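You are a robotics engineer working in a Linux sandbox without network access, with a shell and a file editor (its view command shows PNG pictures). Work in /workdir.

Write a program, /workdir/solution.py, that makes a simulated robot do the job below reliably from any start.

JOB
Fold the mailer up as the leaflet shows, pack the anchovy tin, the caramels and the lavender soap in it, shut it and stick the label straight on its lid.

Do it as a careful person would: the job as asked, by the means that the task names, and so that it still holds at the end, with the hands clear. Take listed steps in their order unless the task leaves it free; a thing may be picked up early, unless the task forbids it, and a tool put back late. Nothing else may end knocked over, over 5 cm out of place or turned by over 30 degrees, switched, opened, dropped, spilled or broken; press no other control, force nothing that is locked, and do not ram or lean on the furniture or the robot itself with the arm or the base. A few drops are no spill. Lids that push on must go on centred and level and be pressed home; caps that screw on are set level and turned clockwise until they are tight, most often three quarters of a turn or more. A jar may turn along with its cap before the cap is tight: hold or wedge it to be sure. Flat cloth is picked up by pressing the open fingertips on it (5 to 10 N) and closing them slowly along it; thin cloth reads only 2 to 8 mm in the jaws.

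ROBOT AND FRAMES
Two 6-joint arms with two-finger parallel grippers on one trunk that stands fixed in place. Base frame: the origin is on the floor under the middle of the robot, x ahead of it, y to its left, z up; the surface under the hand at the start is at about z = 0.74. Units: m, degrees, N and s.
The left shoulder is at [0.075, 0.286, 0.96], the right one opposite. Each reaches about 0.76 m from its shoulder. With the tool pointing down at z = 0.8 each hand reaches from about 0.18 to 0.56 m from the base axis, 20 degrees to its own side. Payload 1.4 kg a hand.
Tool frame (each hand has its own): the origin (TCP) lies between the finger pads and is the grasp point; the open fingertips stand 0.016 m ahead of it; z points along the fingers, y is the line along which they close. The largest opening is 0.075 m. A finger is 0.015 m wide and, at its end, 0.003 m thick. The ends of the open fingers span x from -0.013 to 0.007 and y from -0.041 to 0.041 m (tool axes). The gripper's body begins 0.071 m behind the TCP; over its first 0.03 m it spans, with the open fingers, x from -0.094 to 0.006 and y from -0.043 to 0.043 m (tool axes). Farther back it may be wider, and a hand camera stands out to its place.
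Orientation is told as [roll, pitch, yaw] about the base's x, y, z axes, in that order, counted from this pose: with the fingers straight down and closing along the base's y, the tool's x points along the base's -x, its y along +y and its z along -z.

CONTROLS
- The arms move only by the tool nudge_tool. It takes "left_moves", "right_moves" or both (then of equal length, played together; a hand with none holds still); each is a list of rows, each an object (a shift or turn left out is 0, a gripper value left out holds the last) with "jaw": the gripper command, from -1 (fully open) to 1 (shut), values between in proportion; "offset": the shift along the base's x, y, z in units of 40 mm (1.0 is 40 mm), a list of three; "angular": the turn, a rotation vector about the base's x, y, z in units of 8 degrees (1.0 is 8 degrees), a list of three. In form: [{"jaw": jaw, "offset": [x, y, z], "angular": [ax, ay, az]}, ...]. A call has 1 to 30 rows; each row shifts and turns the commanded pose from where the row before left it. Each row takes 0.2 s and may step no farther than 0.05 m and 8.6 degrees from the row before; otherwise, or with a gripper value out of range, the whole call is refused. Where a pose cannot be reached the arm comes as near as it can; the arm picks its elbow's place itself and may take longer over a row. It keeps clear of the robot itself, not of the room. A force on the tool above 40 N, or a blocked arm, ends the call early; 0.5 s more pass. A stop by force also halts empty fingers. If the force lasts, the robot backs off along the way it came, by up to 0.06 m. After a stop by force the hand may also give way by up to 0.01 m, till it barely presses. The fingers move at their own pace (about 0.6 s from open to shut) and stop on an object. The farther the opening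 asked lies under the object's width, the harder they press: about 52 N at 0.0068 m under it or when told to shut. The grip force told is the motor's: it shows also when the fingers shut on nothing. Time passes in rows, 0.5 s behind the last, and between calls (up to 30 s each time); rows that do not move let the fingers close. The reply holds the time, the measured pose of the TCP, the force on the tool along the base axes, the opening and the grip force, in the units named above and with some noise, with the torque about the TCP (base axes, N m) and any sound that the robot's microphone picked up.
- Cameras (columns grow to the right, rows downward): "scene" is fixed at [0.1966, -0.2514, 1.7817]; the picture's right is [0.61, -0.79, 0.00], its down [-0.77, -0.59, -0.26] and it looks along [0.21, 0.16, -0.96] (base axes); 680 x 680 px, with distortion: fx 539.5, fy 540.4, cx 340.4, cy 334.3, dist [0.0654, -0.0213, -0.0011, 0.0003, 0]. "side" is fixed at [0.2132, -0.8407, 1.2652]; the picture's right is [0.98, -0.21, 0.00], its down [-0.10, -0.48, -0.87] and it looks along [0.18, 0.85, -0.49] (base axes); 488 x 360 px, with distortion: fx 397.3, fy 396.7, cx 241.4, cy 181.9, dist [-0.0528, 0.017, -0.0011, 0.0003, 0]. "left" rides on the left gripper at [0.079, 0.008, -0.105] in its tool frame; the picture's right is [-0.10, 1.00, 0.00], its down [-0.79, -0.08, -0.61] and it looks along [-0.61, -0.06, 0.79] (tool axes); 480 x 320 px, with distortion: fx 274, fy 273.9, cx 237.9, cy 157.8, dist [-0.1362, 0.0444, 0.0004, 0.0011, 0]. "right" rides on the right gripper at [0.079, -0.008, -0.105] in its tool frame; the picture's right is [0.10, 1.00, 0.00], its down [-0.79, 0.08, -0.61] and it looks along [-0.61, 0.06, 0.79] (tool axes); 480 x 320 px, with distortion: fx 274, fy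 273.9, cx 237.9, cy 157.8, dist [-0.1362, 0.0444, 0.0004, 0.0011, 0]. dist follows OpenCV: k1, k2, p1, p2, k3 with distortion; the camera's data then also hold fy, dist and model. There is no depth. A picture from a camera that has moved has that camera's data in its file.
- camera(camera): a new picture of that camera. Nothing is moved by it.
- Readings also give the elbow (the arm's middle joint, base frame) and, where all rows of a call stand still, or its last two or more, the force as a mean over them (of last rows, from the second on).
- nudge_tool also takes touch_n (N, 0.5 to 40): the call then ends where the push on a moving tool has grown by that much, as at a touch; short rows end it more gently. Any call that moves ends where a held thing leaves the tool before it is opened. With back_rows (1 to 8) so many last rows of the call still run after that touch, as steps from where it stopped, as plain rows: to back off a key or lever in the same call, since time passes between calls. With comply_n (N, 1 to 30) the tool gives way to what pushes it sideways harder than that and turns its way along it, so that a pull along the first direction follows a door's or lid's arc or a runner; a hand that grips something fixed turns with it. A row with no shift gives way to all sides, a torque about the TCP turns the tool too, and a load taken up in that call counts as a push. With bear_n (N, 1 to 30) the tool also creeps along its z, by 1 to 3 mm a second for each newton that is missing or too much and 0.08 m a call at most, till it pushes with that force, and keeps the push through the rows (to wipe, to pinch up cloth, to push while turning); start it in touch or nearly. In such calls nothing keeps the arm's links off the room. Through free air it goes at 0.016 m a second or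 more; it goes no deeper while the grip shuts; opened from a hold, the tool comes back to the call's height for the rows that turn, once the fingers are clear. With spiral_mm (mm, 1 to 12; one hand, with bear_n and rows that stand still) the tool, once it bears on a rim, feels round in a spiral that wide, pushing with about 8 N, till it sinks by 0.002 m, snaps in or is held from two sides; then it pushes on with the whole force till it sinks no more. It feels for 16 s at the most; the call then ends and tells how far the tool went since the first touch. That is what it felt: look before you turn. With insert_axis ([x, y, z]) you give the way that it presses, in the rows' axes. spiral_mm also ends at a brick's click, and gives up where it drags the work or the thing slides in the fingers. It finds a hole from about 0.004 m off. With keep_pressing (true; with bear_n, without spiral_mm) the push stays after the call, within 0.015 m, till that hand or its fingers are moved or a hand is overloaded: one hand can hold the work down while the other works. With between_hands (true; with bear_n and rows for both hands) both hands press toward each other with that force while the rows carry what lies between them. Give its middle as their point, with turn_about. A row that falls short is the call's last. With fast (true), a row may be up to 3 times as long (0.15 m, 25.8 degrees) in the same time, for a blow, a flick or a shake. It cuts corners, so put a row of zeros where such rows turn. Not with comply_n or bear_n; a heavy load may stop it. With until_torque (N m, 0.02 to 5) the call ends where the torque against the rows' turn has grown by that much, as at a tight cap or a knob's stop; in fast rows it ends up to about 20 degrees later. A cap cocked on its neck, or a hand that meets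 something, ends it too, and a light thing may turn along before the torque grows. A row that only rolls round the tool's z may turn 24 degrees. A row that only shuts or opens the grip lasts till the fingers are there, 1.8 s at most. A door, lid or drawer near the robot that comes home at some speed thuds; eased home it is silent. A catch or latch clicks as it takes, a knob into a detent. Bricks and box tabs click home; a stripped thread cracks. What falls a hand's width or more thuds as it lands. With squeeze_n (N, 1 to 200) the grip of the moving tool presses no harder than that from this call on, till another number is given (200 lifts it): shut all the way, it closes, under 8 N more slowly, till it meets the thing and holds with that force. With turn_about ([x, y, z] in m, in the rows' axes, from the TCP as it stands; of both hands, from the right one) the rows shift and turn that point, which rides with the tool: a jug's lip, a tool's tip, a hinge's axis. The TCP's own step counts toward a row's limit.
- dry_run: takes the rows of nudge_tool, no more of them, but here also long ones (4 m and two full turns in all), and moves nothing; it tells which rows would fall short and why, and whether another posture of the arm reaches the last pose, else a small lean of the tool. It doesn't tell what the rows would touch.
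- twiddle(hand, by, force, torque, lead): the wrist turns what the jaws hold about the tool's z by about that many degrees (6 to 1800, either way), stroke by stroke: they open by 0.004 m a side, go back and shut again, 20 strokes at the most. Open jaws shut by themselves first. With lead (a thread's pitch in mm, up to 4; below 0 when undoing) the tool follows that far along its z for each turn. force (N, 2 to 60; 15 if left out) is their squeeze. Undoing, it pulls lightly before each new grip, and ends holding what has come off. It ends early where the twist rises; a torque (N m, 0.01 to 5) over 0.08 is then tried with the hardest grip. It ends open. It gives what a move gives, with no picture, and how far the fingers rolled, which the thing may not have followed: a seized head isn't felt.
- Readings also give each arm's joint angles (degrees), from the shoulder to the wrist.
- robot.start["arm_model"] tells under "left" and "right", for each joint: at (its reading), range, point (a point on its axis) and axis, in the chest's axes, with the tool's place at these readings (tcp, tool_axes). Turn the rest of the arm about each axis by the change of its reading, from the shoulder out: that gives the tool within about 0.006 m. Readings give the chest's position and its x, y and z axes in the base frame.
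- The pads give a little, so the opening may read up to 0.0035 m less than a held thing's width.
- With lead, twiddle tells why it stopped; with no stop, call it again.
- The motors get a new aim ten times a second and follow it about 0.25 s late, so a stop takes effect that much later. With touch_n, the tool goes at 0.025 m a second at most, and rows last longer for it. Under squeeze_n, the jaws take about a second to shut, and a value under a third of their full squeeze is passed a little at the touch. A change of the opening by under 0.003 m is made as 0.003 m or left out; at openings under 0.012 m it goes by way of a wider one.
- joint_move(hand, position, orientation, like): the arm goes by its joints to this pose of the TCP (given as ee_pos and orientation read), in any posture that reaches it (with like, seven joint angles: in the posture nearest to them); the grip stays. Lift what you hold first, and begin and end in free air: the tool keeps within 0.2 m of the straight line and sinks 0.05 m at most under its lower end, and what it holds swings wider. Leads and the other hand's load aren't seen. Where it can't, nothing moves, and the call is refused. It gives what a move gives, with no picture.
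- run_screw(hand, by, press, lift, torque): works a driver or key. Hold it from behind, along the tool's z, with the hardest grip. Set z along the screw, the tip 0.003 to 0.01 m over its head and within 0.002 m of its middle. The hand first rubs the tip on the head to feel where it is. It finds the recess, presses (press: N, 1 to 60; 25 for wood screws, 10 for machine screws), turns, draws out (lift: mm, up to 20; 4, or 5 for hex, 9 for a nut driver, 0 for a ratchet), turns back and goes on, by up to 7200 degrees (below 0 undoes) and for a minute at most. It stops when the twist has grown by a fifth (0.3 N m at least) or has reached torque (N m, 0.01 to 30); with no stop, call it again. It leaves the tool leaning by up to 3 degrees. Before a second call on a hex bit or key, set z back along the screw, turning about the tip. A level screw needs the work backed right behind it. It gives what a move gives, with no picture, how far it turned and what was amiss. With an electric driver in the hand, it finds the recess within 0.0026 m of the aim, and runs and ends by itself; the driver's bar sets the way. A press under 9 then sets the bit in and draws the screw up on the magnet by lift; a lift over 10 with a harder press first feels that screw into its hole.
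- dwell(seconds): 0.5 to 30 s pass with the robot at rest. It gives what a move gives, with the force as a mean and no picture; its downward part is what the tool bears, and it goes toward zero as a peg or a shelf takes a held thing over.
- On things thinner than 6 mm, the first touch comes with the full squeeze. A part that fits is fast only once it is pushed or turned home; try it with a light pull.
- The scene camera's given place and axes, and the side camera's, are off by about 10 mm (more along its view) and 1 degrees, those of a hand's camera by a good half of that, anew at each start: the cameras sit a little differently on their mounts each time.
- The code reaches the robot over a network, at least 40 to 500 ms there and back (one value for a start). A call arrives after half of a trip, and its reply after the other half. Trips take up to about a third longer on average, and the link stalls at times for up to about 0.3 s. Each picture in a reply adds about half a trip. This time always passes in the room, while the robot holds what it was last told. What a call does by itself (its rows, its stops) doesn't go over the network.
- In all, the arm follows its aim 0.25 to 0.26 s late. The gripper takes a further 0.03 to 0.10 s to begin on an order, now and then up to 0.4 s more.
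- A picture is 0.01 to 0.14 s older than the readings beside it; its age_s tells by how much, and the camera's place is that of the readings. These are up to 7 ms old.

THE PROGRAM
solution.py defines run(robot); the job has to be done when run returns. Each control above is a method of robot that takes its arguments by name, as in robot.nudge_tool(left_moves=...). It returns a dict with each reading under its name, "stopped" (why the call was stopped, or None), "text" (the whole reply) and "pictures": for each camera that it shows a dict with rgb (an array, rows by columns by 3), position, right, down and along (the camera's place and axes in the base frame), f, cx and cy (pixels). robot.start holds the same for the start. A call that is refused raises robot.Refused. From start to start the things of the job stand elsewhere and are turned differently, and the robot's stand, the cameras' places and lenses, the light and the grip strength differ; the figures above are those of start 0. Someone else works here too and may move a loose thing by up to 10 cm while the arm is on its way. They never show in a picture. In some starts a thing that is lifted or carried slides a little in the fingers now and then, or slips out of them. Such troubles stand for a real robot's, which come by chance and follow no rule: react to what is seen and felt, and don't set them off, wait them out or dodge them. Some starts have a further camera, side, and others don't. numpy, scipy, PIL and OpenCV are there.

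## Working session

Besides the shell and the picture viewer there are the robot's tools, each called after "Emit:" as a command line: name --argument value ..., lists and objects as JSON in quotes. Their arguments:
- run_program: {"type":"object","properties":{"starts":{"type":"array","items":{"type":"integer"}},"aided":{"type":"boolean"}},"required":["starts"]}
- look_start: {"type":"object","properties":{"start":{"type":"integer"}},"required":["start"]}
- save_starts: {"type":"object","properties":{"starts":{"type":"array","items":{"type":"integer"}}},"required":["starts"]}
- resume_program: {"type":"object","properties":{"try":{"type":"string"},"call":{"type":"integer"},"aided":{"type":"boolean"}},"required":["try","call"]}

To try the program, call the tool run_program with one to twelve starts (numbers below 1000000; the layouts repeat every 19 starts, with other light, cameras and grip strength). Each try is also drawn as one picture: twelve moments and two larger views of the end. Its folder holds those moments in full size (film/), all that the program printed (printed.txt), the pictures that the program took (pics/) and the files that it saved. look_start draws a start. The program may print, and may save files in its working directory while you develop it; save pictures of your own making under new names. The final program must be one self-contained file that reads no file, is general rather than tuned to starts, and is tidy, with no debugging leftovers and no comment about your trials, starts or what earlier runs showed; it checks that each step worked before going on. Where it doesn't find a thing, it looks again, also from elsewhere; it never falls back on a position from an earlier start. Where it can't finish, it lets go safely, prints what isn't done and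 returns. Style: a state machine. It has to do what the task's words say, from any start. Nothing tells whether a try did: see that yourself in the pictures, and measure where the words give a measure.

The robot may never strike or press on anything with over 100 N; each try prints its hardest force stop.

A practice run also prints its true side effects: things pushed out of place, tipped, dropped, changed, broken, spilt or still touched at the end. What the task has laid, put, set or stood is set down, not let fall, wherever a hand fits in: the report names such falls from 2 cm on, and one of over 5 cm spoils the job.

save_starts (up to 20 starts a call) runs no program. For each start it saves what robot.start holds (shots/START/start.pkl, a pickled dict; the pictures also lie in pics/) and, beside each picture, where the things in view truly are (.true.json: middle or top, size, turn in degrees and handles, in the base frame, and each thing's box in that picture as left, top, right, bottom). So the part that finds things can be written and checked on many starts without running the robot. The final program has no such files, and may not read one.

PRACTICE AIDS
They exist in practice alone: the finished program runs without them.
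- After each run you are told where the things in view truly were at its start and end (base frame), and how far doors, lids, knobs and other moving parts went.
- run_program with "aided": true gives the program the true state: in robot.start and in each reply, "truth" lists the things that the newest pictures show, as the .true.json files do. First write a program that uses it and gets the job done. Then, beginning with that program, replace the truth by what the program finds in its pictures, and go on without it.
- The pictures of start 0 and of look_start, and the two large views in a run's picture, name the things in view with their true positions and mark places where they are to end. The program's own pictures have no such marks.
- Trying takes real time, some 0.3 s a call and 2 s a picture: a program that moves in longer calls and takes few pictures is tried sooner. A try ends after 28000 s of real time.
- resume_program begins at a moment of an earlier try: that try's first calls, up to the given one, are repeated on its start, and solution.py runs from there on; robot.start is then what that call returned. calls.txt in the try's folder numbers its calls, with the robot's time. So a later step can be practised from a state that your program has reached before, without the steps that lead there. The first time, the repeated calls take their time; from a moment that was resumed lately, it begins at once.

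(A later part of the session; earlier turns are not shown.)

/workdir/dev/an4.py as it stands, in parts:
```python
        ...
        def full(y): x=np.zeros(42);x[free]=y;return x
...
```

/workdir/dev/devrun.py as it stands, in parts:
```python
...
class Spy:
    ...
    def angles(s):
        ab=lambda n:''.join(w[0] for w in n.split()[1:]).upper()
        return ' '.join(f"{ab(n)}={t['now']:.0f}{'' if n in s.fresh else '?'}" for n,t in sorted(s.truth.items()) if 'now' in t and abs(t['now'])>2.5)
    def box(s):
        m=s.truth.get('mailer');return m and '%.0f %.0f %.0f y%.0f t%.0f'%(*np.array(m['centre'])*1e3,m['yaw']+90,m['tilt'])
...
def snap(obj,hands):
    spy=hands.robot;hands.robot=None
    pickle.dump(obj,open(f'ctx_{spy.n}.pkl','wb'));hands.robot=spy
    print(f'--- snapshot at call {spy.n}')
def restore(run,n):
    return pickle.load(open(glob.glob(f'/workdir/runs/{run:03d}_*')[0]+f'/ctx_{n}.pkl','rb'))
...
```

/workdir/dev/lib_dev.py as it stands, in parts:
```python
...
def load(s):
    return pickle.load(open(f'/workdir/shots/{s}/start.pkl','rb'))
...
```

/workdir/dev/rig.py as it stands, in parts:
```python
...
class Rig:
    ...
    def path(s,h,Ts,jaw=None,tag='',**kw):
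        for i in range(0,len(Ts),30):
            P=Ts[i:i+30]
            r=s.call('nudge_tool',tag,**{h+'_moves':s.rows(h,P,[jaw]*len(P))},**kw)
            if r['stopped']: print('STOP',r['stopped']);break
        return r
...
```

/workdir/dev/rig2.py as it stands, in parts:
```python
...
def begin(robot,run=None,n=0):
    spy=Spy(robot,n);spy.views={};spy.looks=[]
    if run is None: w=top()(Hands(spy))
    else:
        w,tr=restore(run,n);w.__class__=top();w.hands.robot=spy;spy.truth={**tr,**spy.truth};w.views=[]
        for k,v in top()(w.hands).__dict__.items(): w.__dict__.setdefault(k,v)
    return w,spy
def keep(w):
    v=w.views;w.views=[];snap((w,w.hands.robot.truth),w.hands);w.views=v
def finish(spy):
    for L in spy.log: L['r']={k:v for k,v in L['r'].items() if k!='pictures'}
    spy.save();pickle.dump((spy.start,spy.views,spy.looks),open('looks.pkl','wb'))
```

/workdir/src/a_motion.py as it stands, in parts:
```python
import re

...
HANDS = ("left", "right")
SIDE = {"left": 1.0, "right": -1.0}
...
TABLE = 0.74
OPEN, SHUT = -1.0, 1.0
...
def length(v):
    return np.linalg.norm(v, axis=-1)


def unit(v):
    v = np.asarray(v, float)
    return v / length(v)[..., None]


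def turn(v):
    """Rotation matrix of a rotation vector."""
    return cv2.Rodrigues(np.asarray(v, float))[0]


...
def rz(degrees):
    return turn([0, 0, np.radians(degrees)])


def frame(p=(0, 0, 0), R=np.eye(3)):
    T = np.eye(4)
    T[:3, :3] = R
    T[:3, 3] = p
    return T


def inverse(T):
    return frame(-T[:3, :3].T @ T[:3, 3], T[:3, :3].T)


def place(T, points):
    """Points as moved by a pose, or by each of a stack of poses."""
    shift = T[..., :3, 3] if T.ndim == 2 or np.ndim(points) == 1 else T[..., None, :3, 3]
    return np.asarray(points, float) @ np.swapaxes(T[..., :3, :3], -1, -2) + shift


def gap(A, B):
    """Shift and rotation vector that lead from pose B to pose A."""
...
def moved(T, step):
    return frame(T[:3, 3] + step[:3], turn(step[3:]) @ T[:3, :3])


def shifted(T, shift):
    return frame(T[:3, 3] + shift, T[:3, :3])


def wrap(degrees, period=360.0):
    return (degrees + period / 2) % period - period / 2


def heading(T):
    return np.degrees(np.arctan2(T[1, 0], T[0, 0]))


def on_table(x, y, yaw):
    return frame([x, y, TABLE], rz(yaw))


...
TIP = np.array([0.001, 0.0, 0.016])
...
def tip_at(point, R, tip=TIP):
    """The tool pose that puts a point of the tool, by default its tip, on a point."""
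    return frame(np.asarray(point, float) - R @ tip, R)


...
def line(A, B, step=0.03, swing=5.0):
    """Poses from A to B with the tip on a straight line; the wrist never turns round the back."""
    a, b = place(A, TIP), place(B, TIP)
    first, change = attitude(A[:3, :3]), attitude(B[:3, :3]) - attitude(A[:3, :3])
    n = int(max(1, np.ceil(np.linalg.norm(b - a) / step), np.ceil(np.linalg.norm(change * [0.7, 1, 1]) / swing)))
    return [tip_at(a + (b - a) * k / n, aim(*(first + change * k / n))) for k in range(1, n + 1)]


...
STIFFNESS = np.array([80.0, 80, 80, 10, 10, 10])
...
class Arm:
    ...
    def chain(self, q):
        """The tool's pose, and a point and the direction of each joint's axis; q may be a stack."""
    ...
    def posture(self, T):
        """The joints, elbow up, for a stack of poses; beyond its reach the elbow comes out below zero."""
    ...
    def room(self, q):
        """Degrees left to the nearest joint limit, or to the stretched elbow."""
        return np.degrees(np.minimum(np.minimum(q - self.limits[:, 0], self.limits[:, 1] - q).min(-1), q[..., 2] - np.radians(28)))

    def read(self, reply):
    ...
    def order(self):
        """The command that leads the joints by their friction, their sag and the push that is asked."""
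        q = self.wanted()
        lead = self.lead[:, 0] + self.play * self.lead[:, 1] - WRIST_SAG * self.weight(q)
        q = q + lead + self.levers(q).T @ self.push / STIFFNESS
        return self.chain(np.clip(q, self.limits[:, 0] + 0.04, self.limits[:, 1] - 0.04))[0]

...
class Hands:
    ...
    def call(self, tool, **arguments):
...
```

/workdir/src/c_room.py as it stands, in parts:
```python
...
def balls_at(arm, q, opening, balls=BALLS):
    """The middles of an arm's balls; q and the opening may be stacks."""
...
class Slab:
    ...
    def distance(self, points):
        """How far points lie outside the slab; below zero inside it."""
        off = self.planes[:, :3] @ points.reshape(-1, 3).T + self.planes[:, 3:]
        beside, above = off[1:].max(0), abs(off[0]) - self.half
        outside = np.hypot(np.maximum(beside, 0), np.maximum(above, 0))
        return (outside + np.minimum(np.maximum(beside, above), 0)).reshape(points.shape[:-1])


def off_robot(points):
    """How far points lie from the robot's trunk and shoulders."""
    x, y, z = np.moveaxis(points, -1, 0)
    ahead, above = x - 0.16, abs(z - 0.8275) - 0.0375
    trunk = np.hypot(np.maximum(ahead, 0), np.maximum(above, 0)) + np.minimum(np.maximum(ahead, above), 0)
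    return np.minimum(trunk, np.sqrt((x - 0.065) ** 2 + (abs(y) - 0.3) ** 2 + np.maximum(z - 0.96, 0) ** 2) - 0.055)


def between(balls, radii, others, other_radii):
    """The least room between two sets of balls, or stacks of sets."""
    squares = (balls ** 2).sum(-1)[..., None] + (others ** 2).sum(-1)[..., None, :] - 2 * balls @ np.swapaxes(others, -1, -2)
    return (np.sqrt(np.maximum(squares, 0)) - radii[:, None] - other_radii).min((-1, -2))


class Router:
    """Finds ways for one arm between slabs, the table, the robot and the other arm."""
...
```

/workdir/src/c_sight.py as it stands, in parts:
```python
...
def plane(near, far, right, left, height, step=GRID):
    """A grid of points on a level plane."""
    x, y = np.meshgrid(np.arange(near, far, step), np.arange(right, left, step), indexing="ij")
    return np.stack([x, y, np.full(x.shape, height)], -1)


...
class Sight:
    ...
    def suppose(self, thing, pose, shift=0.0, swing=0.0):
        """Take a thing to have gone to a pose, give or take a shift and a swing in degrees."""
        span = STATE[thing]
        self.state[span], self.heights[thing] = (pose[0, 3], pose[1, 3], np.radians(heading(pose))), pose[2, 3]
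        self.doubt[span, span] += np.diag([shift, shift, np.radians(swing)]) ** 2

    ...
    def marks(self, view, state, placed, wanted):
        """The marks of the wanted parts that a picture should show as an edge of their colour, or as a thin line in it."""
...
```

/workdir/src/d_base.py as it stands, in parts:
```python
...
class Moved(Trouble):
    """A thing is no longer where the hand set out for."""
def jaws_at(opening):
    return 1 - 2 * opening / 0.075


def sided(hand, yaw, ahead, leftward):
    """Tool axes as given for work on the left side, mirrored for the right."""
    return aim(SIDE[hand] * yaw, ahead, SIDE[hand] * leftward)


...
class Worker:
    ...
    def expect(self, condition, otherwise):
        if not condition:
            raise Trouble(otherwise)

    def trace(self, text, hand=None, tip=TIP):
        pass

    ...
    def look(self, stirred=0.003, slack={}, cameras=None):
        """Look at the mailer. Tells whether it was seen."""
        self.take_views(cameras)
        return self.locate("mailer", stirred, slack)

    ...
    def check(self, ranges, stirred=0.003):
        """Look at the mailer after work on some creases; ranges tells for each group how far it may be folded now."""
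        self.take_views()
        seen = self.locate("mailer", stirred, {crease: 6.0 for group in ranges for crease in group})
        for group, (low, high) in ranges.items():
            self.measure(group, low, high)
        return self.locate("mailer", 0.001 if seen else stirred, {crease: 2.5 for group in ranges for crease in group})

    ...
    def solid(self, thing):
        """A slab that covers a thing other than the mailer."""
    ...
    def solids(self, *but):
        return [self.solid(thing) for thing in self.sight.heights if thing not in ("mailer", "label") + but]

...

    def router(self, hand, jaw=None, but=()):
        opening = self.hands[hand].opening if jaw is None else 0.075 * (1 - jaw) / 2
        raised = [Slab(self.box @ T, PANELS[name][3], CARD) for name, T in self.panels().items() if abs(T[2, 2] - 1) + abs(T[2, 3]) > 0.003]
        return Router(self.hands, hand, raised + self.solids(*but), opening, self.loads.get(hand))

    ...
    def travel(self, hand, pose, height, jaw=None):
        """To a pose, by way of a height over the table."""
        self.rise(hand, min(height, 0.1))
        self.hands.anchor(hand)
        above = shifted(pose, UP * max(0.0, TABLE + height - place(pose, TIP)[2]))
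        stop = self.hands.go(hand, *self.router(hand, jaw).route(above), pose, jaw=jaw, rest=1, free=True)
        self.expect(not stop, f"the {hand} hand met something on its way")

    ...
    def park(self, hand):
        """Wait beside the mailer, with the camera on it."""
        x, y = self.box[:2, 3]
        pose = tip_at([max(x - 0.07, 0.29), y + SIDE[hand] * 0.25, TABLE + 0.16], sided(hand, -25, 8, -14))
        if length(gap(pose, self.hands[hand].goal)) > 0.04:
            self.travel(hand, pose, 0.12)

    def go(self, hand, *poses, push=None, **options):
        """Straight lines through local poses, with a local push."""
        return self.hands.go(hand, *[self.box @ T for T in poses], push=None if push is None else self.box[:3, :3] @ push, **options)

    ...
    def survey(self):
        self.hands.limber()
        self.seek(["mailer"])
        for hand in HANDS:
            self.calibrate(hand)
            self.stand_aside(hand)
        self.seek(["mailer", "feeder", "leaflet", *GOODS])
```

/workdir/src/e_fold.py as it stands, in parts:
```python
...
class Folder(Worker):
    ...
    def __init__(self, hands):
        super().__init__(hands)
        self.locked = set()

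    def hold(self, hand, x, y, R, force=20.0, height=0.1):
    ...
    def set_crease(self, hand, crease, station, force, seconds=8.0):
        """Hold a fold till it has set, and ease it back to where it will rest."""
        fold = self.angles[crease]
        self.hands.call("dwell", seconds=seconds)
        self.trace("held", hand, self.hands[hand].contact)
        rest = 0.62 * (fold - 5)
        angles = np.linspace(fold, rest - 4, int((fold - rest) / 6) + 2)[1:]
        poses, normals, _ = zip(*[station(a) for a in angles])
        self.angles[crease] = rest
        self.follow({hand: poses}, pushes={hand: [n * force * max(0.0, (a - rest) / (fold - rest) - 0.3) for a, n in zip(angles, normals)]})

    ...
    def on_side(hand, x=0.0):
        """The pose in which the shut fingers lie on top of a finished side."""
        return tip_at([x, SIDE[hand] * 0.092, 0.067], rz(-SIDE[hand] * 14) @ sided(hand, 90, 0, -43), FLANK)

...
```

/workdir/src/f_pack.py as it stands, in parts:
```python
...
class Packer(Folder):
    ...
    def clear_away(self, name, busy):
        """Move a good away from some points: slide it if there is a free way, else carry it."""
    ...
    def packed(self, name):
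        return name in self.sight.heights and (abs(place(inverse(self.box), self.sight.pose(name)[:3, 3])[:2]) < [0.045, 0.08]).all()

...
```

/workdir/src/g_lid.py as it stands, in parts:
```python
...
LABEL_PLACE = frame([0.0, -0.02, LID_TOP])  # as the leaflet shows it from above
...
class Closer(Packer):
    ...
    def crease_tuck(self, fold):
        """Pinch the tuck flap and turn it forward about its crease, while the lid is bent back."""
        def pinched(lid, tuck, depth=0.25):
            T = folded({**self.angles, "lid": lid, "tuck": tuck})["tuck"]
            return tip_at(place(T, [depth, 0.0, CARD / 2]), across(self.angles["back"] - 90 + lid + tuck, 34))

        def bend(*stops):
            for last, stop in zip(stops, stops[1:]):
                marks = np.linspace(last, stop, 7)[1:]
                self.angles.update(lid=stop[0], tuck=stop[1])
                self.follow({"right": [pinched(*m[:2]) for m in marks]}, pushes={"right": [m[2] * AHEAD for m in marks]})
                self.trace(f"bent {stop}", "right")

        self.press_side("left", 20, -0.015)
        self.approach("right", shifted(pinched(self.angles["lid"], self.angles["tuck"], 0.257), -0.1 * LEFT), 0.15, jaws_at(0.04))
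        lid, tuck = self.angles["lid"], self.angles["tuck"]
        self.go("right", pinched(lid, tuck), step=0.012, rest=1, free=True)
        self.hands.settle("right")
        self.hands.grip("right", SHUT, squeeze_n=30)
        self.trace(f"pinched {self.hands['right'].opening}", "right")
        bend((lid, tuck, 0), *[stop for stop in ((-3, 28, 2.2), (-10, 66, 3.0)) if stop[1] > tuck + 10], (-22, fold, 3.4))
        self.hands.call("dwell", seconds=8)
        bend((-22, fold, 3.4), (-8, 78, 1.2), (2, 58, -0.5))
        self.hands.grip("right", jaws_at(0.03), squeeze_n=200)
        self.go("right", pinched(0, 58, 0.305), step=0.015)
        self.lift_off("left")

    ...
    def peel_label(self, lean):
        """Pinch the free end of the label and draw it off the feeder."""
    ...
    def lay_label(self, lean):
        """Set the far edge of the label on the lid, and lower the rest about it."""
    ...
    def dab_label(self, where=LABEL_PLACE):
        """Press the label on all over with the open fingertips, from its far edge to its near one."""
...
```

```bash
cd /workdir; cat > src/h_plan.py <<'EOF'


# ---------------------------------------------------------------- making room

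class Planner(Closer):
    def arrange(self, steps):
        return steps[0].ways[0]
EOF
cat > src/z_job.py <<'EOF'


# ---------------------------------------------------------------- the job

# A step: whether it is done, its moves, the choices of arguments for them, and how far creases may be folded afterwards.
Step = namedtuple("Step", "name done moves ways ranges")
ATTEMPTS = 4


class Job(Planner):
    """The state machine. Each state is a method that gives the next state."""

    def __init__(self, hands):
        super().__init__(hands)
        self.step, self.way, self.attempts, self.folds = None, None, Counter(), {}

    def further(self, crease, first, aim):
        """How far to fold a crease for it to spring back to an angle."""
        last = self.folds.get(crease, 0.0)
        return first if last < first else min(last + max(aim - self.angles[crease], 0.0) / 0.62, first + 18)

    def agenda(self):
        """The steps in their order."""
        a, further, sides = self.angles, self.further, ("right", "left")
        begun = bool(self.locked)
        back, front = {("back",): (20, 116), ("lid",): (-16, 24)}, {("front",): (20, 116)}
        steps = [Step("crease the front and back walls", min(a["front"], a["back"]) > 25, Job.crease_walls, [(h,) for h in sides],
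                      {("back",): (0, 72), ("front",): (0, 72)}),
                 Step("raise the back wall", a["back"] > 50, Job.overfold_back, [(h, further("back", 100, 60)) for h in HANDS], back),
                 Step("stand the front wall up", begun or a["front"] > 81, Job.overfold_front,
                      [(h, further("front", 142, 87)) for h in sides], front),
                 Step("stand the back wall up", begun or a["back"] > 82, Job.overfold_back,
                      [(h, further("back", 145, 87)) for h in HANDS], back)]
        for hand, end in (("right", "front"), ("left", "front"), ("right", "back"), ("left", "back")):
            ear = f"{hand} {end} ear"
            steps.append(Step(f"fold the {ear} in", hand in self.locked or a[ear] > 75, Job.fold_ear,
                              [(hand, end, further(ear, 142, 86))], {(ear,): (0, 120)}))
        for hand in sides:
            bends = {(hand + " outer",): (0, 96), (hand + " top", hand + " inner"): (0, 30)}
            steps.append(Step(f"raise the {hand} side", a[hand + " outer"] > 35, Job.raise_side, [(hand,)], bends))
            steps.append(Step(f"roll the {hand} side in", hand in self.locked, Job.roll_side, [(hand,)], {}))
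        steps += [Step(f"pack the {name}", self.packed(name), Job.pack, [(name,)], {}) for name in GOODS]
        for hand in sides:
            wing = hand + " wing"
            steps.append(Step(f"fold the {wing} in", a[wing] > 80 or a["lid"] > 60, Job.fold_wing, [(hand, further(wing, 155, 92))],
                              {("lid",): (-20, 28), (wing,): (0, 120)}))
        steps.append(Step("crease the tuck flap", a["tuck"] > 45 or a["lid"] > 60, Job.crease_tuck, [(further("tuck", 105, 57),)],
                          {("lid",): (-20, 28), ("tuck",): (0, 100)}))
        steps.append(Step("shut the lid", a["lid"] > 85, Job.shut_lid, [(110,)], {("lid",): (0, 96)}))
        steps.append(Step("stick the label on", "label" in self.sight.heights, Job.stick_label, [(-15,)], {}))
        return steps

    def stick_label(self, lean):
        self.peel_label(lean)
        self.lay_label(lean)
        self.dab_label()
        self.sight.suppose("label", self.box @ LABEL_PLACE)

    # ------------------------------------------------------------ states

    def surveying(self):
        self.survey()
        return "choosing"

    def choosing(self):
        self.step = next((step for step in self.agenda() if not step.done), None)
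        if self.step is None:
            return "finishing"
        self.attempts[self.step.name] += 1
        return "arranging" if self.attempts[self.step.name] <= ATTEMPTS else "finishing"

    def arranging(self):
        self.way = self.arrange([step for step in self.agenda() if not step.done])
        return "working"

    def working(self):
        self.trace(f"== {self.step.name} {self.way}")
        self.step.moves(self, *self.way)
        return "checking"

    def checking(self):
        for hand in HANDS:
            self.park(hand)
        self.expect(self.check(self.step.ranges, 0.005), "the mailer can't be seen")
        return "choosing"
EOF
sed -i 's/^import re$/import re\nfrom collections import Counter, namedtuple/' src/a_motion.py
python - <<'EOF'
import re
p='/workdir/src/e_fold.py';s=open(p).read()
s=s.replace('''        fold = self.angles[crease]
        self.hands.call("dwell"''','''        fold = self.folds[crease] = self.angles[crease]
        self.hands.call("dwell"''')
s=s.replace('''        self.locked = set()
''','''        self.locked, self.folds = set(), {}
''')
open(p,'w').write(s)
p='/workdir/src/z_job.py';s=open(p).read()
s=s.replace("self.step, self.way, self.attempts, self.folds = None, None, Counter(), {}","self.step, self.way, self.attempts = None, None, Counter()")
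open(p,'w').write(s)
p='/workdir/src/g_lid.py';s=open(p).read()
s=s.replace('''        self.hands.call("dwell", seconds=8)
        bend((-22''','''        self.hands.call("dwell", seconds=8)
        self.folds["tuck"] = fold
        bend((-22''')
open(p,'w').write(s)
p='/workdir/dev/rig2.py';s=open(p).read()
s=s.replace('''def keep(w):
    v=w.views;w.views=[];snap((w,w.hands.robot.truth),w.hands);w.views=v
''','''def keep(w):
    v=w.views;w.views=[];st=w.__dict__.pop('step',None);snap((w,w.hands.robot.truth),w.hands);w.views=v;w.step=st
def drive(w,state='choosing',until=None,most=99):
    """Run the state machine; stop before a step whose name holds `until`."""
    spy=w.hands.robot;n=0
    try:
        while state:
            if state=='choosing' and n: keep(w)
            if state=='arranging':
                n+=1
                if n>most or until and until in w.step.name: break
            if hasattr(w,'advance'): state=w.advance(state)
            else: state=getattr(w,state)()
    except Exception: traceback.print_exc(file=sys.stdout)
    finally: print('END',state,spy.n,spy.angles(),'|',spy.box());finish(spy)
''')
open(p,'w').write(s)
EOF
cat > solution.py <<'EOF'
import sys; sys.path.insert(0,'/workdir/dev')
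from rig2 import *
def run(robot):
    w,spy=begin(robot,69,58)
    drive(w,most=4)
EOF
cd dev; python -c "
from rig2 import *
print(Job)"
```

```text
<class 'sol.Job'>
```

Emit:
resume_program --try "069_start5" --call 58 --aided true

```text
start 5: the program ran to its end; ended at 101 s after 6 calls; force stops 0; side effects: none; picture: runs/070_start5/film.png
truly, at the start (base frame, m): mailer middle [0.387, -0.059, 0.741], turned -102.0 degrees; anchovy tin middle [0.393, 0.273, 0.749], turned -74.0 degrees; mailer inside top [0.391, -0.06, 0.743], turned -102.0 degrees; caramels middle [0.613, 0.199, 0.749], turned 107.0 degrees; lavender soap middle [0.326, -0.37, 0.749], turned 77.0 degrees; label middle [0.448, -0.416, 0.815], turned -95.0 degrees; mailer left front ear middle [0.326, 0.078, 0.741], turned to -0.0 degrees (shut 90.0, open 0.0); mailer front wall middle [0.299, -0.04, 0.741], turned to 0.0 degrees (shut 90.0, open 0.0); mailer left outer wall middle [0.415, 0.068, 0.741], turned to -0.0 degrees (shut 90.0, open 0.0); mailer right front ear middle [0.274, -0.159, 0.741], turned to -0.0 degrees (shut 90.0, open 0.0); mailer left wall top middle [0.422, 0.102, 0.741], turned to 0.0 degrees (shut 90.0, open 0.0); mailer right outer wall middle [0.359, -0.186, 0.741], turned to -0.0 degrees (shut 90.0, open 0.0); mailer right wall top middle [0.352, -0.22, 0.741], turned to 0.0 degrees (shut 90.0, open 0.0); mailer left inner wall middle [0.429, 0.135, 0.741], turned to 0.0 degrees (shut 90.0, open 0.0); mailer right inner wall middle [0.345, -0.254, 0.741], turned to 0.0 degrees (shut 90.0, open 0.0); mailer right back ear middle [0.448, -0.197, 0.741], turned to 0.0 degrees (shut 90.0, open 0.0)
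truly, at the end (base frame, m): mailer middle [0.387, -0.059, 0.741], turned -102.0 degrees; anchovy tin middle [0.393, 0.273, 0.749], turned -74.0 degrees; mailer inside top [0.391, -0.06, 0.743], turned -102.0 degrees; caramels middle [0.613, 0.199, 0.749], turned 107.0 degrees; lavender soap middle [0.326, -0.37, 0.749], turned 77.0 degrees; label middle [0.448, -0.416, 0.815], turned -95.0 degrees; mailer front wall middle [0.299, -0.04, 0.741], turned to 0.0 degrees (shut 90.0, open 0.0); mailer right front ear middle [0.274, -0.159, 0.741], turned to -0.0 degrees (shut 90.0, open 0.0); mailer right outer wall middle [0.359, -0.186, 0.741], turned to -0.0 degrees (shut 90.0, open 0.0); mailer left front ear middle [0.326, 0.078, 0.741], turned to -0.0 degrees (shut 90.0, open 0.0); mailer right wall top middle [0.352, -0.22, 0.741], turned to 0.0 degrees (shut 90.0, open 0.0); mailer left outer wall middle [0.415, 0.068, 0.741], turned to -0.0 degrees (shut 90.0, open 0.0); mailer back wall middle [0.476, -0.079, 0.741], turned to -0.0 degrees (shut 90.0, open 0.0); mailer right inner wall middle [0.345, -0.254, 0.741], turned to 0.0 degrees (shut 90.0, open 0.0); mailer right back ear middle [0.448, -0.197, 0.741], turned to 0.0 degrees (shut 90.0, open 0.0); mailer left wall top middle [0.422, 0.102, 0.741], turned to 0.0 degrees (shut 90.0, open 0.0)
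truly, parts that move: mailer left front ear turns from 90 (shut) to 0 (open) degrees: -0 at the start, -0 to -0 on the way, -0 at the end; mailer front wall turns from 90 (shut) to 0 (open) degrees: 0 at the start, 0 to 0 on the way, 0 at the end; mailer left outer wall turns from 90 (shut) to 0 (open) degrees: -0 at the start, -0 to -0 on the way, -0 at the end; mailer right front ear turns from 90 (shut) to 0 (open) degrees: -0 at the start, -0 to -0 on the way, -0 at the end; mailer left wall top turns from 90 (shut) to 0 (open) degrees: 0 at the start, 0 to 0 on the way, 0 at the end; mailer right outer wall turns from 90 (shut) to 0 (open) degrees: -0 at the start, -0 to -0 on the way, -0 at the end; mailer right wall top turns from 90 (shut) to 0 (open) degrees: 0 at the start, 0 to 0 on the way, 0 at the end; mailer left inner wall turns from 90 (shut) to 0 (open) degrees: 0 at the start, 0 to 0 on the way, 0 at the end
  [58] == crease the front and back walls ('right',)
  [63] locate mailer 295 0.99
  [63] SEE mailer  381 -53 y-11.3 err -6 6 0.7 0.2s
Traceback (most recent call last):
  File "/workdir/dev/rig2.py", line 67, in drive
    else: state=getattr(w,state)()
                ~~~~~~~~~~~~~~~~^^
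  File "/workdir/src/z_job.py", line 78, in working
    self.step.moves(self, *self.way)
    ~~~~~~~~~~~~~~~^^^^^^^^^^^^^^^^^
  File "/workdir/src/e_fold.py", line 118, in crease_walls
    self.hold(helper, 0.092, -s * 0.02, sided(helper, -72, -5, -40), 20, 0.08)
    ~~~~~~~~~^^^^^^^^^^^^^^^^^^^^^^^^^^^^^^^^^^^^^^^^^^^^^^^^^^^^^^^^^^^^^^^^^
  File "/workdir/src/e_fold.py", line 28, in hold
    self.approach(hand, tip_at([x, y, 0.015], R), height, SHUT)
    ~~~~~~~~~~~~~^^^^^^^^^^^^^^^^^^^^^^^^^^^^^^^^^^^^^^^^^^^^^^
  File "/workdir/src/d_base.py", line 167, in approach
    self.travel(hand, aimed, height, jaw)
    ~~~~~~~~~~~^^^^^^^^^^^^^^^^^^^^^^^^^^
  File "/workdir/src/d_base.py", line 161, in travel
    stop = self.hands.go(hand, *self.router(hand, jaw).route(above), pose, jaw=jaw, rest=1, free=True)
                                ~~~~~~~~~~~~~~~~~~~~~~~~~~~~^^^^^^^
  File "/workdir/src/c_room.py", line 102, in route
    raise Trouble(f"the {self.arm.name} hand has no room at {np.round(goal[:3, 3], 3)}")
sol.Trouble: the left hand has no room at [ 0.5 -0.   0.8]
END working 64  | 387 -59 741 y-12 t0
```

```bash
cd /workdir/dev; cat > dry2.py <<'EOF'
"""Dry run: a perfect fake robot, no pictures; finds logic and routing errors."""
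from rig2 import *
class Fake:
    class Refused(Exception): pass
    def __init__(s,w,start): s.w=w;s.start=start;s.n=0;s.t=0
    def __getattr__(s,name):
        def f(**kw):
            s.n+=1;return {'stopped':None,'text':''}
        return f
def fake(w,start):
    hs=w.hands;hs.robot=Fake(w,start)
    def send(commands,jaws=None,free=False,**o):
        hs.robot.n+=1
        for h,c in commands.items():
            a=hs[h];a.q=a.goal_q.copy();a.play*=0;a.command=c[-1]
            j=(jaws or {}).get(h)
            if j is not None: a.opening=(1-np.atleast_1d(j)[-1])*0.0375
        hs.heard='click'
    hs.send=send;w.look=lambda *a,**k:True;w.check=lambda *a,**k:True;w.take_views=lambda *a,**k:None;w.locate=lambda *a,**k:True;w.holding=lambda n:True
def why(r,T):
    q=r.arm.posture(T[None]);b=balls_at(r.arm,q,r.opening)[0];o={'joint':(r.arm.room(q-r.arm.errors[:6])[0]-2.5)*0.003,'robot':(off_robot(b)-RADII).min()-0.008,'other':between(b,RADII,r.other,RADII)-0.008}
    for i,s in enumerate(r.slabs): o[f'slab{i}']=(s.distance(b)-RADII).min()
    print('why',{k:round(v*1e3) for k,v in o.items() if v<0.03},np.degrees(q))
_route=Router.route
def route(self,goal,margin=0.02):
    try: return _route(self,goal,margin)
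    except Trouble: why(self,self.arm.goal);why(self,goal);raise
Router.route=route
if __name__=='__main__':
    run,n=map(int,sys.argv[1:3]);w,_=restore(run,n);w.__class__=Job;st=pickle.load(open('/workdir/shots/5/start.pkl','rb'));w.hands.robot=Fake(w,st)
    for k,v in Job(w.hands).__dict__.items(): w.__dict__.setdefault(k,v)
    fake(w,st);w.trace=lambda t,*a,**k:t.startswith('==') and print(w.hands.robot.n,t,'%.1f'%(time.time()-t0));t0=time.time();state='choosing'
    while state!='finishing': state=getattr(w,state)()
EOF
python dry2.py 69 58 2>&1 | tail -20
```

```text
    self.step.moves(self, *self.way)
    ~~~~~~~~~~~~~~~^^^^^^^^^^^^^^^^^
  File "/workdir/src/e_fold.py", line 118, in crease_walls
    self.hold(helper, 0.092, -s * 0.02, sided(helper, -72, -5, -40), 20, 0.08)
    ~~~~~~~~~^^^^^^^^^^^^^^^^^^^^^^^^^^^^^^^^^^^^^^^^^^^^^^^^^^^^^^^^^^^^^^^^^
  File "/workdir/src/e_fold.py", line 28, in hold
    self.approach(hand, tip_at([x, y, 0.015], R), height, SHUT)
    ~~~~~~~~~~~~~^^^^^^^^^^^^^^^^^^^^^^^^^^^^^^^^^^^^^^^^^^^^^^
  File "/workdir/src/d_base.py", line 167, in approach
    self.travel(hand, aimed, height, jaw)
    ~~~~~~~~~~~^^^^^^^^^^^^^^^^^^^^^^^^^^
  File "/workdir/src/d_base.py", line 161, in travel
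    stop = self.hands.go(hand, *self.router(hand, jaw).route(above), pose, jaw=jaw, rest=1, free=True)
                                ~~~~~~~~~~~~~~~~~~~~~~~~~~~~^^^^^^^
  File "/workdir/dev/dry2.py", line 26, in route
    try: return _route(self,goal,margin)
                ~~~~~~^^^^^^^^^^^^^^^^^^
  File "/workdir/src/c_room.py", line 102, in route
    raise Trouble(f"the {self.arm.name} hand has no room at {np.round(goal[:3, 3], 3)}")
sol.Trouble: the left hand has no room at [ 0.5 -0.   0.8]
```

```bash
cd /workdir/dev; python dry2.py 69 58 2>&1 | head -4; grep -n "def crease_walls" -A45 ../src_v1/*fold*.py | head -80; ls ../src_v1
```

```text
0 == crease the front and back walls ('right',) 0.0
why {'joint': 24} [[-37.2  13.1  88.4  78.5  90.  -37.1]]
why {'joint': -13} [[ 30.8  72.5  27.   70.2  50.8 -48.8]]
Traceback (most recent call last):
156:    def crease_walls(self, back=72.0, front=70.0):
157-        """Crease the back wall by lifting all that lies before it, and the front wall on the way down."""
158-        edge, ground = np.array([-0.1208, -0.036, 0.0]), 0.0
159-
160-        def prying(a):
161-            T, R = inverse(folded({"back": a})["back"]), aim(97, 5, 15)
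162-            return tip_at(place(T, edge) + ground * UP, R, pad(R, AHEAD)), T[:3, 2], 8 * T[:3, 0]
163-
164-        def resting(a):
165-            T, R = inverse(folded({"back": a})["back"]), aim(92, 24, 24)
166-            return behind_edge(T, edge, R, pad(R, AHEAD), 0.018), T[:3, 2], T[:3, 0] * np.interp(a, [20, 50], [2.5, 0])
167-
168-        self.travel("right", self.box @ shifted(prying(0)[0], [-0.012, 0, 0.03]), 0.06, OPEN)
169-        self.hold("left", 0.092, 0.02, aim(-72, -5, -40), 20)
170-        self.look()
171-        self.lifted = True
172-        ground = self.reach_edge("right", edge, AHEAD, prying(0)[0][:3, :3], 8)
173-        self.hands.press("right", self.way(8 * AHEAD + 0.5 * UP), 3)
174-        self.swing("right", "back", 4, prying, 0.5, gain=0, step=4, rows=4)
175-        self.swing("right", "back", 34, prying, 1.5, most=3, step=6, gain=50, rows=4)
176-        self.hands.call("dwell", seconds=3)
177-        self.swing("right", "back", 10, prying, 0.0, gain=0, step=12, rows=5)
178-        self.leave("right", [-0.012, 0, 0], 0.0)
179-        self.look()
180-        self.hands.go("right", self.box @ shifted(resting(8)[0], [-0.02, 0, 0]), step=0.01, rest=1, free=True)
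181-        self.hands["right"].contact = pad(resting(8)[0][:3, :3], AHEAD)
182-        self.hands.go("right", self.box @ resting(8)[0], step=0.004, push=self.way(resting(8)[2]))
183-        self.angles["back"] = 8.0
184-        self.hands.press("left", -14 * UP)
185-        force = self.swing("right", "back", back, resting, 1.0, most=3, step=8, gain=50, rows=4)
186-        self.set_crease("right", "back", resting, force, 6)
187-
188-        rest = self.angles["back"]
189-        self.let_go("left", 0.06)
190-
191-        def on_floor(a):
192-            R = aim(np.interp(a, [10, 35], [-20, -65]), 0, -32)
193-            return self.at(place(inverse(folded({"back": a})["back"]), [0.015, 0.02, CARD + 0.001]), R)
194-
195-        self.hands.go("left", shifted(on_floor(rest), 0.02 * UP), on_floor(rest), step=0.015, rest=1)
196-        self.trace("over", "left")
197-        down = np.linspace(rest, 7, 12)
198-        self.hands.follow({"left": [on_floor(a) for a in down], "right": [self.box @ resting(a - 1)[0] for a in down]})
199-        self.trace("tipped", "right", self.hands["right"].contact)
200-        self.lifted, self.angles["front"] = False, 20.0
201-        station = self.front_station(edge[1])
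a_motion.py
b_mailer.py
c_room.py
d_fold.py
e_pack.py
f_lid.py
```

```bash
cd /workdir; cat > src/h_plan.py <<'EOF'


# ---------------------------------------------------------------- making room

COARSE = BALLS[(RADII >= 0.025) | (BALLS[:, 0] == 3) & (BALLS[:, 3] > 0.005) | (BALLS[:, 3] == -0.086) & (abs(BALLS[:, 2]) > 0.02)
               | (BALLS[:, 1] == -0.1)]
PIVOT = np.array([0.04, 0.0, 0.0])  # the middle of the blank
HOME = on_table(0, 0, 0)
AMPLE, ENOUGH, LEAST = 0.025, 0.015, 0.006


def thinned(points, step=0.012):
    return np.unique(np.round(points / step), axis=0) * step


class Puppet:
    """An arm in a rehearsal: it is always where it is told to be."""

    goal, contact, opening = HOME, TIP, 0.0
    pose = property(lambda self: self.goal)
    tip = property(lambda self: place(self.goal, TIP))


class Rehearsal(Hands):
    """Stands in for the hands, and notes where they and the card would go."""

    def __init__(self, worker):
        self.worker, self.arms = worker, {h: Puppet() for h in HANDS}
        self.stops, self.pairs, self.card = {}, [], np.zeros((0, 3))

    def call(self, *_, **__):
        pass

    settle = call

    def grip(self, hand, jaw, **_):
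        self[hand].opening = 0.075 * (1 - np.mean(jaw)) / 2

    def follow(self, paths, jaws=None, rest=0, pushes=None, **_):
        for hand, path in paths.items():
            arm, jaw, push = self[hand], (jaws or {}).get(hand), (pushes or {}).get(hand)
            if jaw is not None:
                self.grip(hand, jaw)
            stops = zip(path, np.broadcast_to(0.0 if push is None else push, (len(path), 3)))
            for arm.goal, push in list(stops)[::-5][::-1]:
                self.stops.setdefault(hand, []).append((arm.goal, place(arm.goal, arm.contact), push, arm.opening))
        if len(self.stops) == 2:
            self.pairs.append([len(self.stops[h]) - 1 for h in HANDS])
        self.card, self.heard = thinned(np.vstack([self.card, place(HOME, self.worker.outline())])), "click"


class Understudy(Closer):
    """Goes through a step without moving or looking, with the mailer at the origin."""

    box = HOME

    def __init__(self, worker):
        self.hands, self.sight = Rehearsal(self), SimpleNamespace(root=worker.sight.root)
        self.angles, self.locked, self.folds, self.loads = dict(worker.angles), set(worker.locked), {}, {}

    def check(self, *_):
        pass

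    expect = check

    def approach(self, hand, local, height, jaw=None):
        self.follow({hand: [local]}, {hand: jaw})

    def pack(self, name):
        for height in (0.0, 0.1):
            self.approach(GOODS[name]["hand"], self.bed(name) @ shifted(GRASP, height * UP), height, jaws_at(0.05))

    def stick_label(self, lean):
        self.lay_label(lean)
        self.dab_label()


class Planner(Closer):
    """Finds a place at which the arms have room for the next steps, and slides the mailer there."""

    def rehearsals(self, steps):
        """For each step in turn, a rehearsal of each of its ways."""
        worker = self
        for step in steps:
            doubles = [Understudy(worker) for _ in step.ways]
            for worker, way in zip(doubles, step.ways):
                getattr(worker, step.moves)(*way)
            yield [double.hands for double in doubles]

    def card_room(self, points):
        """How far the card keeps from the robot and from the things that are to stay where they are."""
        return np.min([off_robot(points)] + [slab.distance(points) for slab in self.solids(*GOODS)], 0).min(-1)

    def margins(self, rehearsal, stations):
        """The least room that a rehearsed step has with the mailer at each station; a degree of a joint counts as 3 mm."""
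        if len(stations) > 150:
            return np.concatenate([self.margins(rehearsal, part) for part in np.array_split(stations, len(stations) // 100 + 1)])
        shifts, radii, balls = stations @ inverse(HOME), COARSE[:, 4], {}
        rooms = [self.card_room(place(shifts, rehearsal.card))]
        rooms += [stations[:, :3, 3] @ normal - offset - 0.03 for normal, offset in self.edges]
        for hand, stops in rehearsal.stops.items():
            arm, (poses, points, pushes, openings) = self.hands[hand], map(np.array, zip(*stops))
            q, points, pushes = arm.posture(shifts[:, None] @ poses), place(shifts, points), pushes @ np.swapaxes(shifts[:, :3, :3], 1, 2)
            _, origins, axes = arm.chain(q)
            led = q + (np.cross(axes, points[..., None, :] - origins) * pushes[..., None, :]).sum(-1) / STIFFNESS
            balls[hand] = balls_at(arm, q, openings, COARSE)
            rooms += [np.minimum(arm.room(q - arm.errors[:6]), arm.room(led - arm.errors[:6]) + 4).min(1) * 0.003 - 0.003,
                      (off_robot(balls_at(arm, led, openings, COARSE)) - radii).min((1, 2)) + 0.004]
            rooms += [(slab.distance(balls[hand]) - radii).min((1, 2)) for slab in self.solids(*GOODS)]
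            rooms += [np.where(pushes[..., 2] < -0.9, points @ normal - offset + 0.01, 1).min(1) for normal, offset in self.edges]
        if rehearsal.pairs:
            big = radii >= 0.025
            left, right = (balls[h][:, list(stops)][:, :, big] for h, stops in zip(HANDS, zip(*rehearsal.pairs)))
            rooms.append(between(left, radii[big], right, radii[big]).min(1) + 0.01)
        return np.min(rooms, 0)

    def best_station(self, steps):
        """The station that suits as many of the next steps as can be; the present one is favoured."""
        places = [(x, y, yaw) for x in np.arange(0.28, 0.51, 0.02) for y in np.arange(-0.15, 0.28, 0.03) for yaw in range(-40, 51, 10)]
        stations = np.array([self.box] + [on_table(*p) for p in places])
        costs = np.r_[-0.005, [0.02 * length([x - 0.39, y, yaw / 200]) + 0.01 * length(self.box[:2, 3] - [x, y]) for x, y, yaw in places]]
        worth = np.full(len(stations), AMPLE)
        for k, ways in enumerate(self.rehearsals(steps)):
            room = np.max([self.margins(way, stations) for way in ways], 0)
            fit = room - np.minimum(costs, 0) >= (ENOUGH if k else min(ENOUGH, room.max() - 0.003))
            if not fit.any():
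                break
            stations, costs, worth, covered = stations[fit], costs[fit], np.minimum(worth, room)[fit], k + 1
        self.trace(f"station for {covered} steps, {len(stations)} left, worth {worth[(worth - costs).argmax()]:.3f}")
        return stations[(worth - costs).argmax()], steps[:covered]

    def way_to(self, station):
        """Poses of the mailer, close together, that lead to a station: by way of a place where it has room to turn."""
        first, last = (np.r_[place(T, PIVOT)[:2], heading(T)] for T in (self.box, station))
        outline, ways = thinned(self.outline()), []
        for swing in {wrap(last[2] - first[2]), (last[2] - first[2]) % 360, (last[2] - first[2]) % -360}:
            end = np.r_[last[:2], first[2] + swing]
            ways += [[first, end]] + [[first, np.r_[spot, first[2]], np.r_[spot, end[2]], end]
                                      for spot in [first[:2], last[:2], *plane(0.3, 0.5, -0.08, 0.21, 0, 0.04).reshape(-1, 3)[:, :2]]]

        def poses(way):
            stops = [stop for a, b in zip(way, way[1:])
                     for stop in np.linspace(a, b, int(np.ceil(length((b - a) * [1, 1, 0.0035]) / 0.02)) + 1)[1:]]
            return np.array([on_table(*stop) @ frame(-PIVOT) for stop in [first] + stops])

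        def worth(path):
            room = np.min([self.card_room(place(path, outline))] + [place(path, PIVOT) @ n - offset - 0.06 for n, offset in self.edges], 0)
            return np.minimum(room - min(room[0] - 0.002, room[-1] - 0.002, AMPLE), 0).sum() - 0.0005 * len(path)

        return max(map(poses, ways), key=worth)

    def handholds(self, to):
        """For each hand, the local pose in which it presses on the mailer to slide it to a pose."""
        if len(self.locked) == 2:
            return {h: (self.on_side(h), FLANK) for h in HANDS}
        middle, span, holds = frame([-0.01, 0, CARD]), 0.05, {}
        if max(self.angles["front"], self.angles["back"]) < 25:
            spot, swing = place(self.box, [0.03, 0, CARD]), wrap(heading(to) - heading(self.box))
            nearer = [0.38, 0.0, spot[2]] - (spot + place(to, [0.03, 0, CARD])) / 2
            middle, span = inverse(self.box) @ frame(spot + nearer * min(1, 0.045 / length(nearer)), rz(-swing / 2)), 0.075
        for hand in HANDS:
            among, beyond = self.router(hand, SHUT), Router(self.hands, hand, self.solids(), 0.0)
            poses = np.array([middle @ tip_at([0, SIDE[hand] * span, 0], sided(hand, *swing)) for swing in
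                              ((0, 22, -12), (-25, 12, -20), (-50, 0, -30), (-25, 25, -30), (-80, 10, -15), (-80, 10, -40), (30, 10, -20))])
            holds[hand] = poses[np.minimum(np.minimum(among.room(self.box @ poses), beyond.room(to @ poses)), 0.018).argmax()], TIP
        return holds

    def slide(self, path):
        """Press on the mailer with both hands and take it along some poses."""
        holds, start = self.handholds(path[-1]), self.box
        for hand, (pose, self.hands[hand].contact) in holds.items():
            self.travel(hand, start @ shifted(pose, 0.015 * UP), 0.05 + pose[2, 3], SHUT)
        self.look(cameras=["scene", *HANDS])
        if length(gap(self.box, start)[:3]) > 0.012:
            raise Moved("the mailer has moved")
        self.follow({h: line(shifted(pose, 0.015 * UP), pose, 0.005) for h, (pose, _) in holds.items()}, pushes=dict.fromkeys(HANDS, -4 * UP), rest=2)
        before = {h: place(self.hands[h].pose, point) for h, (_, point) in holds.items()}
        path = np.array([moved(A, gap(B, A) * k) for A, B in zip([self.box, *path], path) for k in (0.33, 0.67, 1)])
        carried = {h: place(path @ inverse(self.box), before[h]) for h in HANDS}
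        drags = {h: 2 * unit(np.gradient(carried[h], axis=0) + 1e-9) for h in HANDS}
        self.hands.follow({h: path @ holds[h][0] for h in HANDS}, pushes={h: drags[h] - 4 * UP for h in HANDS}, rest=2)
        for _ in range(3):
            lags = {h: (carried[h][-1] - place(self.hands[h].pose, holds[h][1])) * [1, 1, 0] for h in HANDS}
            self.trace(f"lags {np.array(list(lags.values())) * 1e3}".replace("\n", ""))
            if max(map(length, lags.values())) > 0.003:
                self.hands.follow({h: [self.hands[h].goal] * 3 for h in HANDS}, pushes={h: self.hands[h].push + 150 * lags[h] for h in HANDS})
        self.hands.follow({h: [self.hands[h].goal] * 2 for h in HANDS}, pushes=dict.fromkeys(HANDS, -3 * UP))
        self.hands.follow({h: line(self.hands[h].goal, shifted(self.hands[h].goal, 0.03 * UP), 0.008) for h in HANDS})
        for name in [name for name in GOODS if self.packed(name)]:
            self.sight.suppose(name, path[-1] @ inverse(start) @ self.sight.pose(name), 0.005, 4)
        self.sight.suppose("mailer", path[-1])
        for arm in self.hands.arms.values():
            arm.contact = TIP
        self.expect(self.look(0.012), "the mailer can't be seen")

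    def low_points(self, rehearsal, station):
        """Where the card and the hands come near the table in a rehearsed step."""
        shift, points = station @ inverse(HOME), [place(station @ inverse(HOME), rehearsal.card)]
        for hand, stops in rehearsal.stops.items():
            poses, _, _, openings = map(np.array, zip(*stops))
            balls = balls_at(self.hands[hand], self.hands[hand].posture(shift @ poses), openings)
            points += [(balls + RADII[:, None] * way).reshape(-1, 3) for way in np.vstack([np.eye(3), -np.eye(3)])]
        points = np.vstack(points)
        return thinned(points[points[:, 2] < TABLE + 0.03], 0.008)

    def clear(self, now, later):
        """Move the goods that lie at some points, to where they won't be in the way later either."""
        for name in GOODS:
            if not self.packed(name) and self.solid(name).distance(now).min() < 0.012:
                self.trace(f"clearing {name}")
                self.clear_away(name, np.vstack([now, later()]))
                self.park(GOODS[name]["hand"])

    def arrange(self, steps, afresh):
        """Make room for the first of the steps. Gives the way to do it that has the most."""
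        def busy():
            return np.vstack([self.low_points(max(ways, key=lambda way: min(AMPLE, self.margins(way, station[None])[0])), station)
                              for ways in self.rehearsals(covered) if ways[0].pairs])

        def rooms():
            return np.minimum([self.margins(way, self.box[None])[0] for way in ways], AMPLE)

        ways, station, covered = next(self.rehearsals(steps)), self.box, steps
        self.trace(f"rooms {rooms() * 1e3}")
        if afresh or rooms().max() < LEAST:
            station, covered = self.best_station(steps)
        if length(gap(station, self.box)) > 0.001:
            path = self.way_to(station)
            self.trace(f"to {station[:2, 3] * 1e3} {heading(station):.0f} in {len(path)}")
            self.clear(place(path, thinned(self.outline())).reshape(-1, 3), busy)
            for stroke in np.array_split(path[1:], (len(path) + 4) // 6):
                self.slide(stroke)
            for _ in range(2):
                if rooms().max() < LEAST + 0.004 or length(gap(station, self.box) * [1, 1, 0, 0, 0, 0.15]) > 0.012:
                    self.slide([station])
            for hand in HANDS:
                self.park(hand)
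            self.trace(f"rooms {rooms() * 1e3}")
        best = rooms().argmax()
        if ways[best].pairs:
            self.clear(self.low_points(ways[best], self.box), busy)
        return steps[0].ways[best]
EOF
python - <<'EOF'
import re
def sub(p,a,b,c=1):
    p='/workdir/src/'+p;s=open(p).read();assert a in s,(p,a);open(p,'w').write(s.replace(a,b) if c==0 else s.replace(a,b,c))
sub('a_motion.py','namedtuple\n','namedtuple\nfrom types import SimpleNamespace\n')
sub('d_base.py','''    def router(self''','''    def outline(self):
        """Local points along the edges of the panels."""
        panels = self.panels()
        return np.vstack([place(panels[p.name], np.vstack([p.corners, p.marks[1::3, :3]])) for p in PARTS if p.thing == "mailer"])

    def router(self''')
sub('d_base.py','''        above = shifted(pose, UP * max(0.0, TABLE + height - place(pose, TIP)[2]))
        stop = self.hands.go(hand, *self.router(hand, jaw).route(above), pose, jaw=jaw, rest=1, free=True)
''','''        router, fall = self.router(hand, jaw), max(0.0, TABLE + height - place(pose, TIP)[2])
        ways = [way * fall * share for share in (1, 0.5) for way in (UP, UP / 2 + pose[:3, 2] / min(2 * pose[2, 2], -1), pose[:3, 2] / min(pose[2, 2], -0.5))]
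        above = max((shifted(pose, way) for way in ways), key=lambda T: min(0.012, router.room(line(pose, T, 0.02)).min()))
        stop = self.hands.go(hand, *router.route(above), pose, jaw=jaw, rest=1, free=True)
''')
p='/workdir/src/z_job.py';s=open(p).read()
s=re.sub(r'Job\.(\w+)',r'"\1"',s)
s=s.replace('''self.arrange([step for step in self.agenda() if not step.done])''','''self.arrange([step for step in self.agenda() if not step.done], self.way is None)''')
s=s.replace("self.step.moves(self, *self.way)","getattr(self, self.step.moves)(*self.way)")
open(p,'w').write(s)
EOF
cd dev; python dry2.py 69 58 2>&1 | tail -32
```

```text
56 == crease the front and back walls ('right',) 8.8
122 == raise the back wall ('left', 100) 9.2
149 == stand the front wall up ('right', 142) 9.4
178 == stand the back wall up ('left', 145) 9.6
207 == fold the right front ear in ('right', 'front', 142) 9.9
240 == fold the left front ear in ('left', 'front', 142) 10.1
why {} [[ 31.4  11.2 106.8  47.8  82.3   7.3]]
why {'other': -23} [[ 50.8  51.5  65.8  45.2  85.3 -38.4]]
Traceback (most recent call last):
  File "/workdir/dev/dry2.py", line 33, in <module>
    while state!='finishing': state=getattr(w,state)()
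                                    ~~~~~~~~~~~~~~~~^^
  File "/workdir/src/z_job.py", line 73, in arranging
    self.way = self.arrange([step for step in self.agenda() if not step.done], self.way is None)
               ~~~~~~~~~~~~^^^^^^^^^^^^^^^^^^^^^^^^^^^^^^^^^^^^^^^^^^^^^^^^^^^^^^^^^^^^^^^^^^^^^
  File "/workdir/src/h_plan.py", line 232, in arrange
    self.slide(stroke)
    ~~~~~~~~~~^^^^^^^^
  File "/workdir/src/h_plan.py", line 172, in slide
    self.travel(hand, start @ shifted(pose, 0.015 * UP), 0.05 + pose[2, 3], SHUT)
    ~~~~~~~~~~~^^^^^^^^^^^^^^^^^^^^^^^^^^^^^^^^^^^^^^^^^^^^^^^^^^^^^^^^^^^^^^^^^^
  File "/workdir/src/d_base.py", line 168, in travel
    stop = self.hands.go(hand, *router.route(above), pose, jaw=jaw, rest=1, free=True)
                                ~~~~~~~~~~~~^^^^^^^
  File "/workdir/dev/dry2.py", line 26, in route
    try: return _route(self,goal,margin)
                ~~~~~~^^^^^^^^^^^^^^^^^^
  File "/workdir/src/c_room.py", line 102, in route
    raise Trouble(f"the {self.arm.name} hand has no room at {np.round(goal[:3, 3], 3)}")
sol.Trouble: the right hand has no room at [0.4 0.1 0.8]
```

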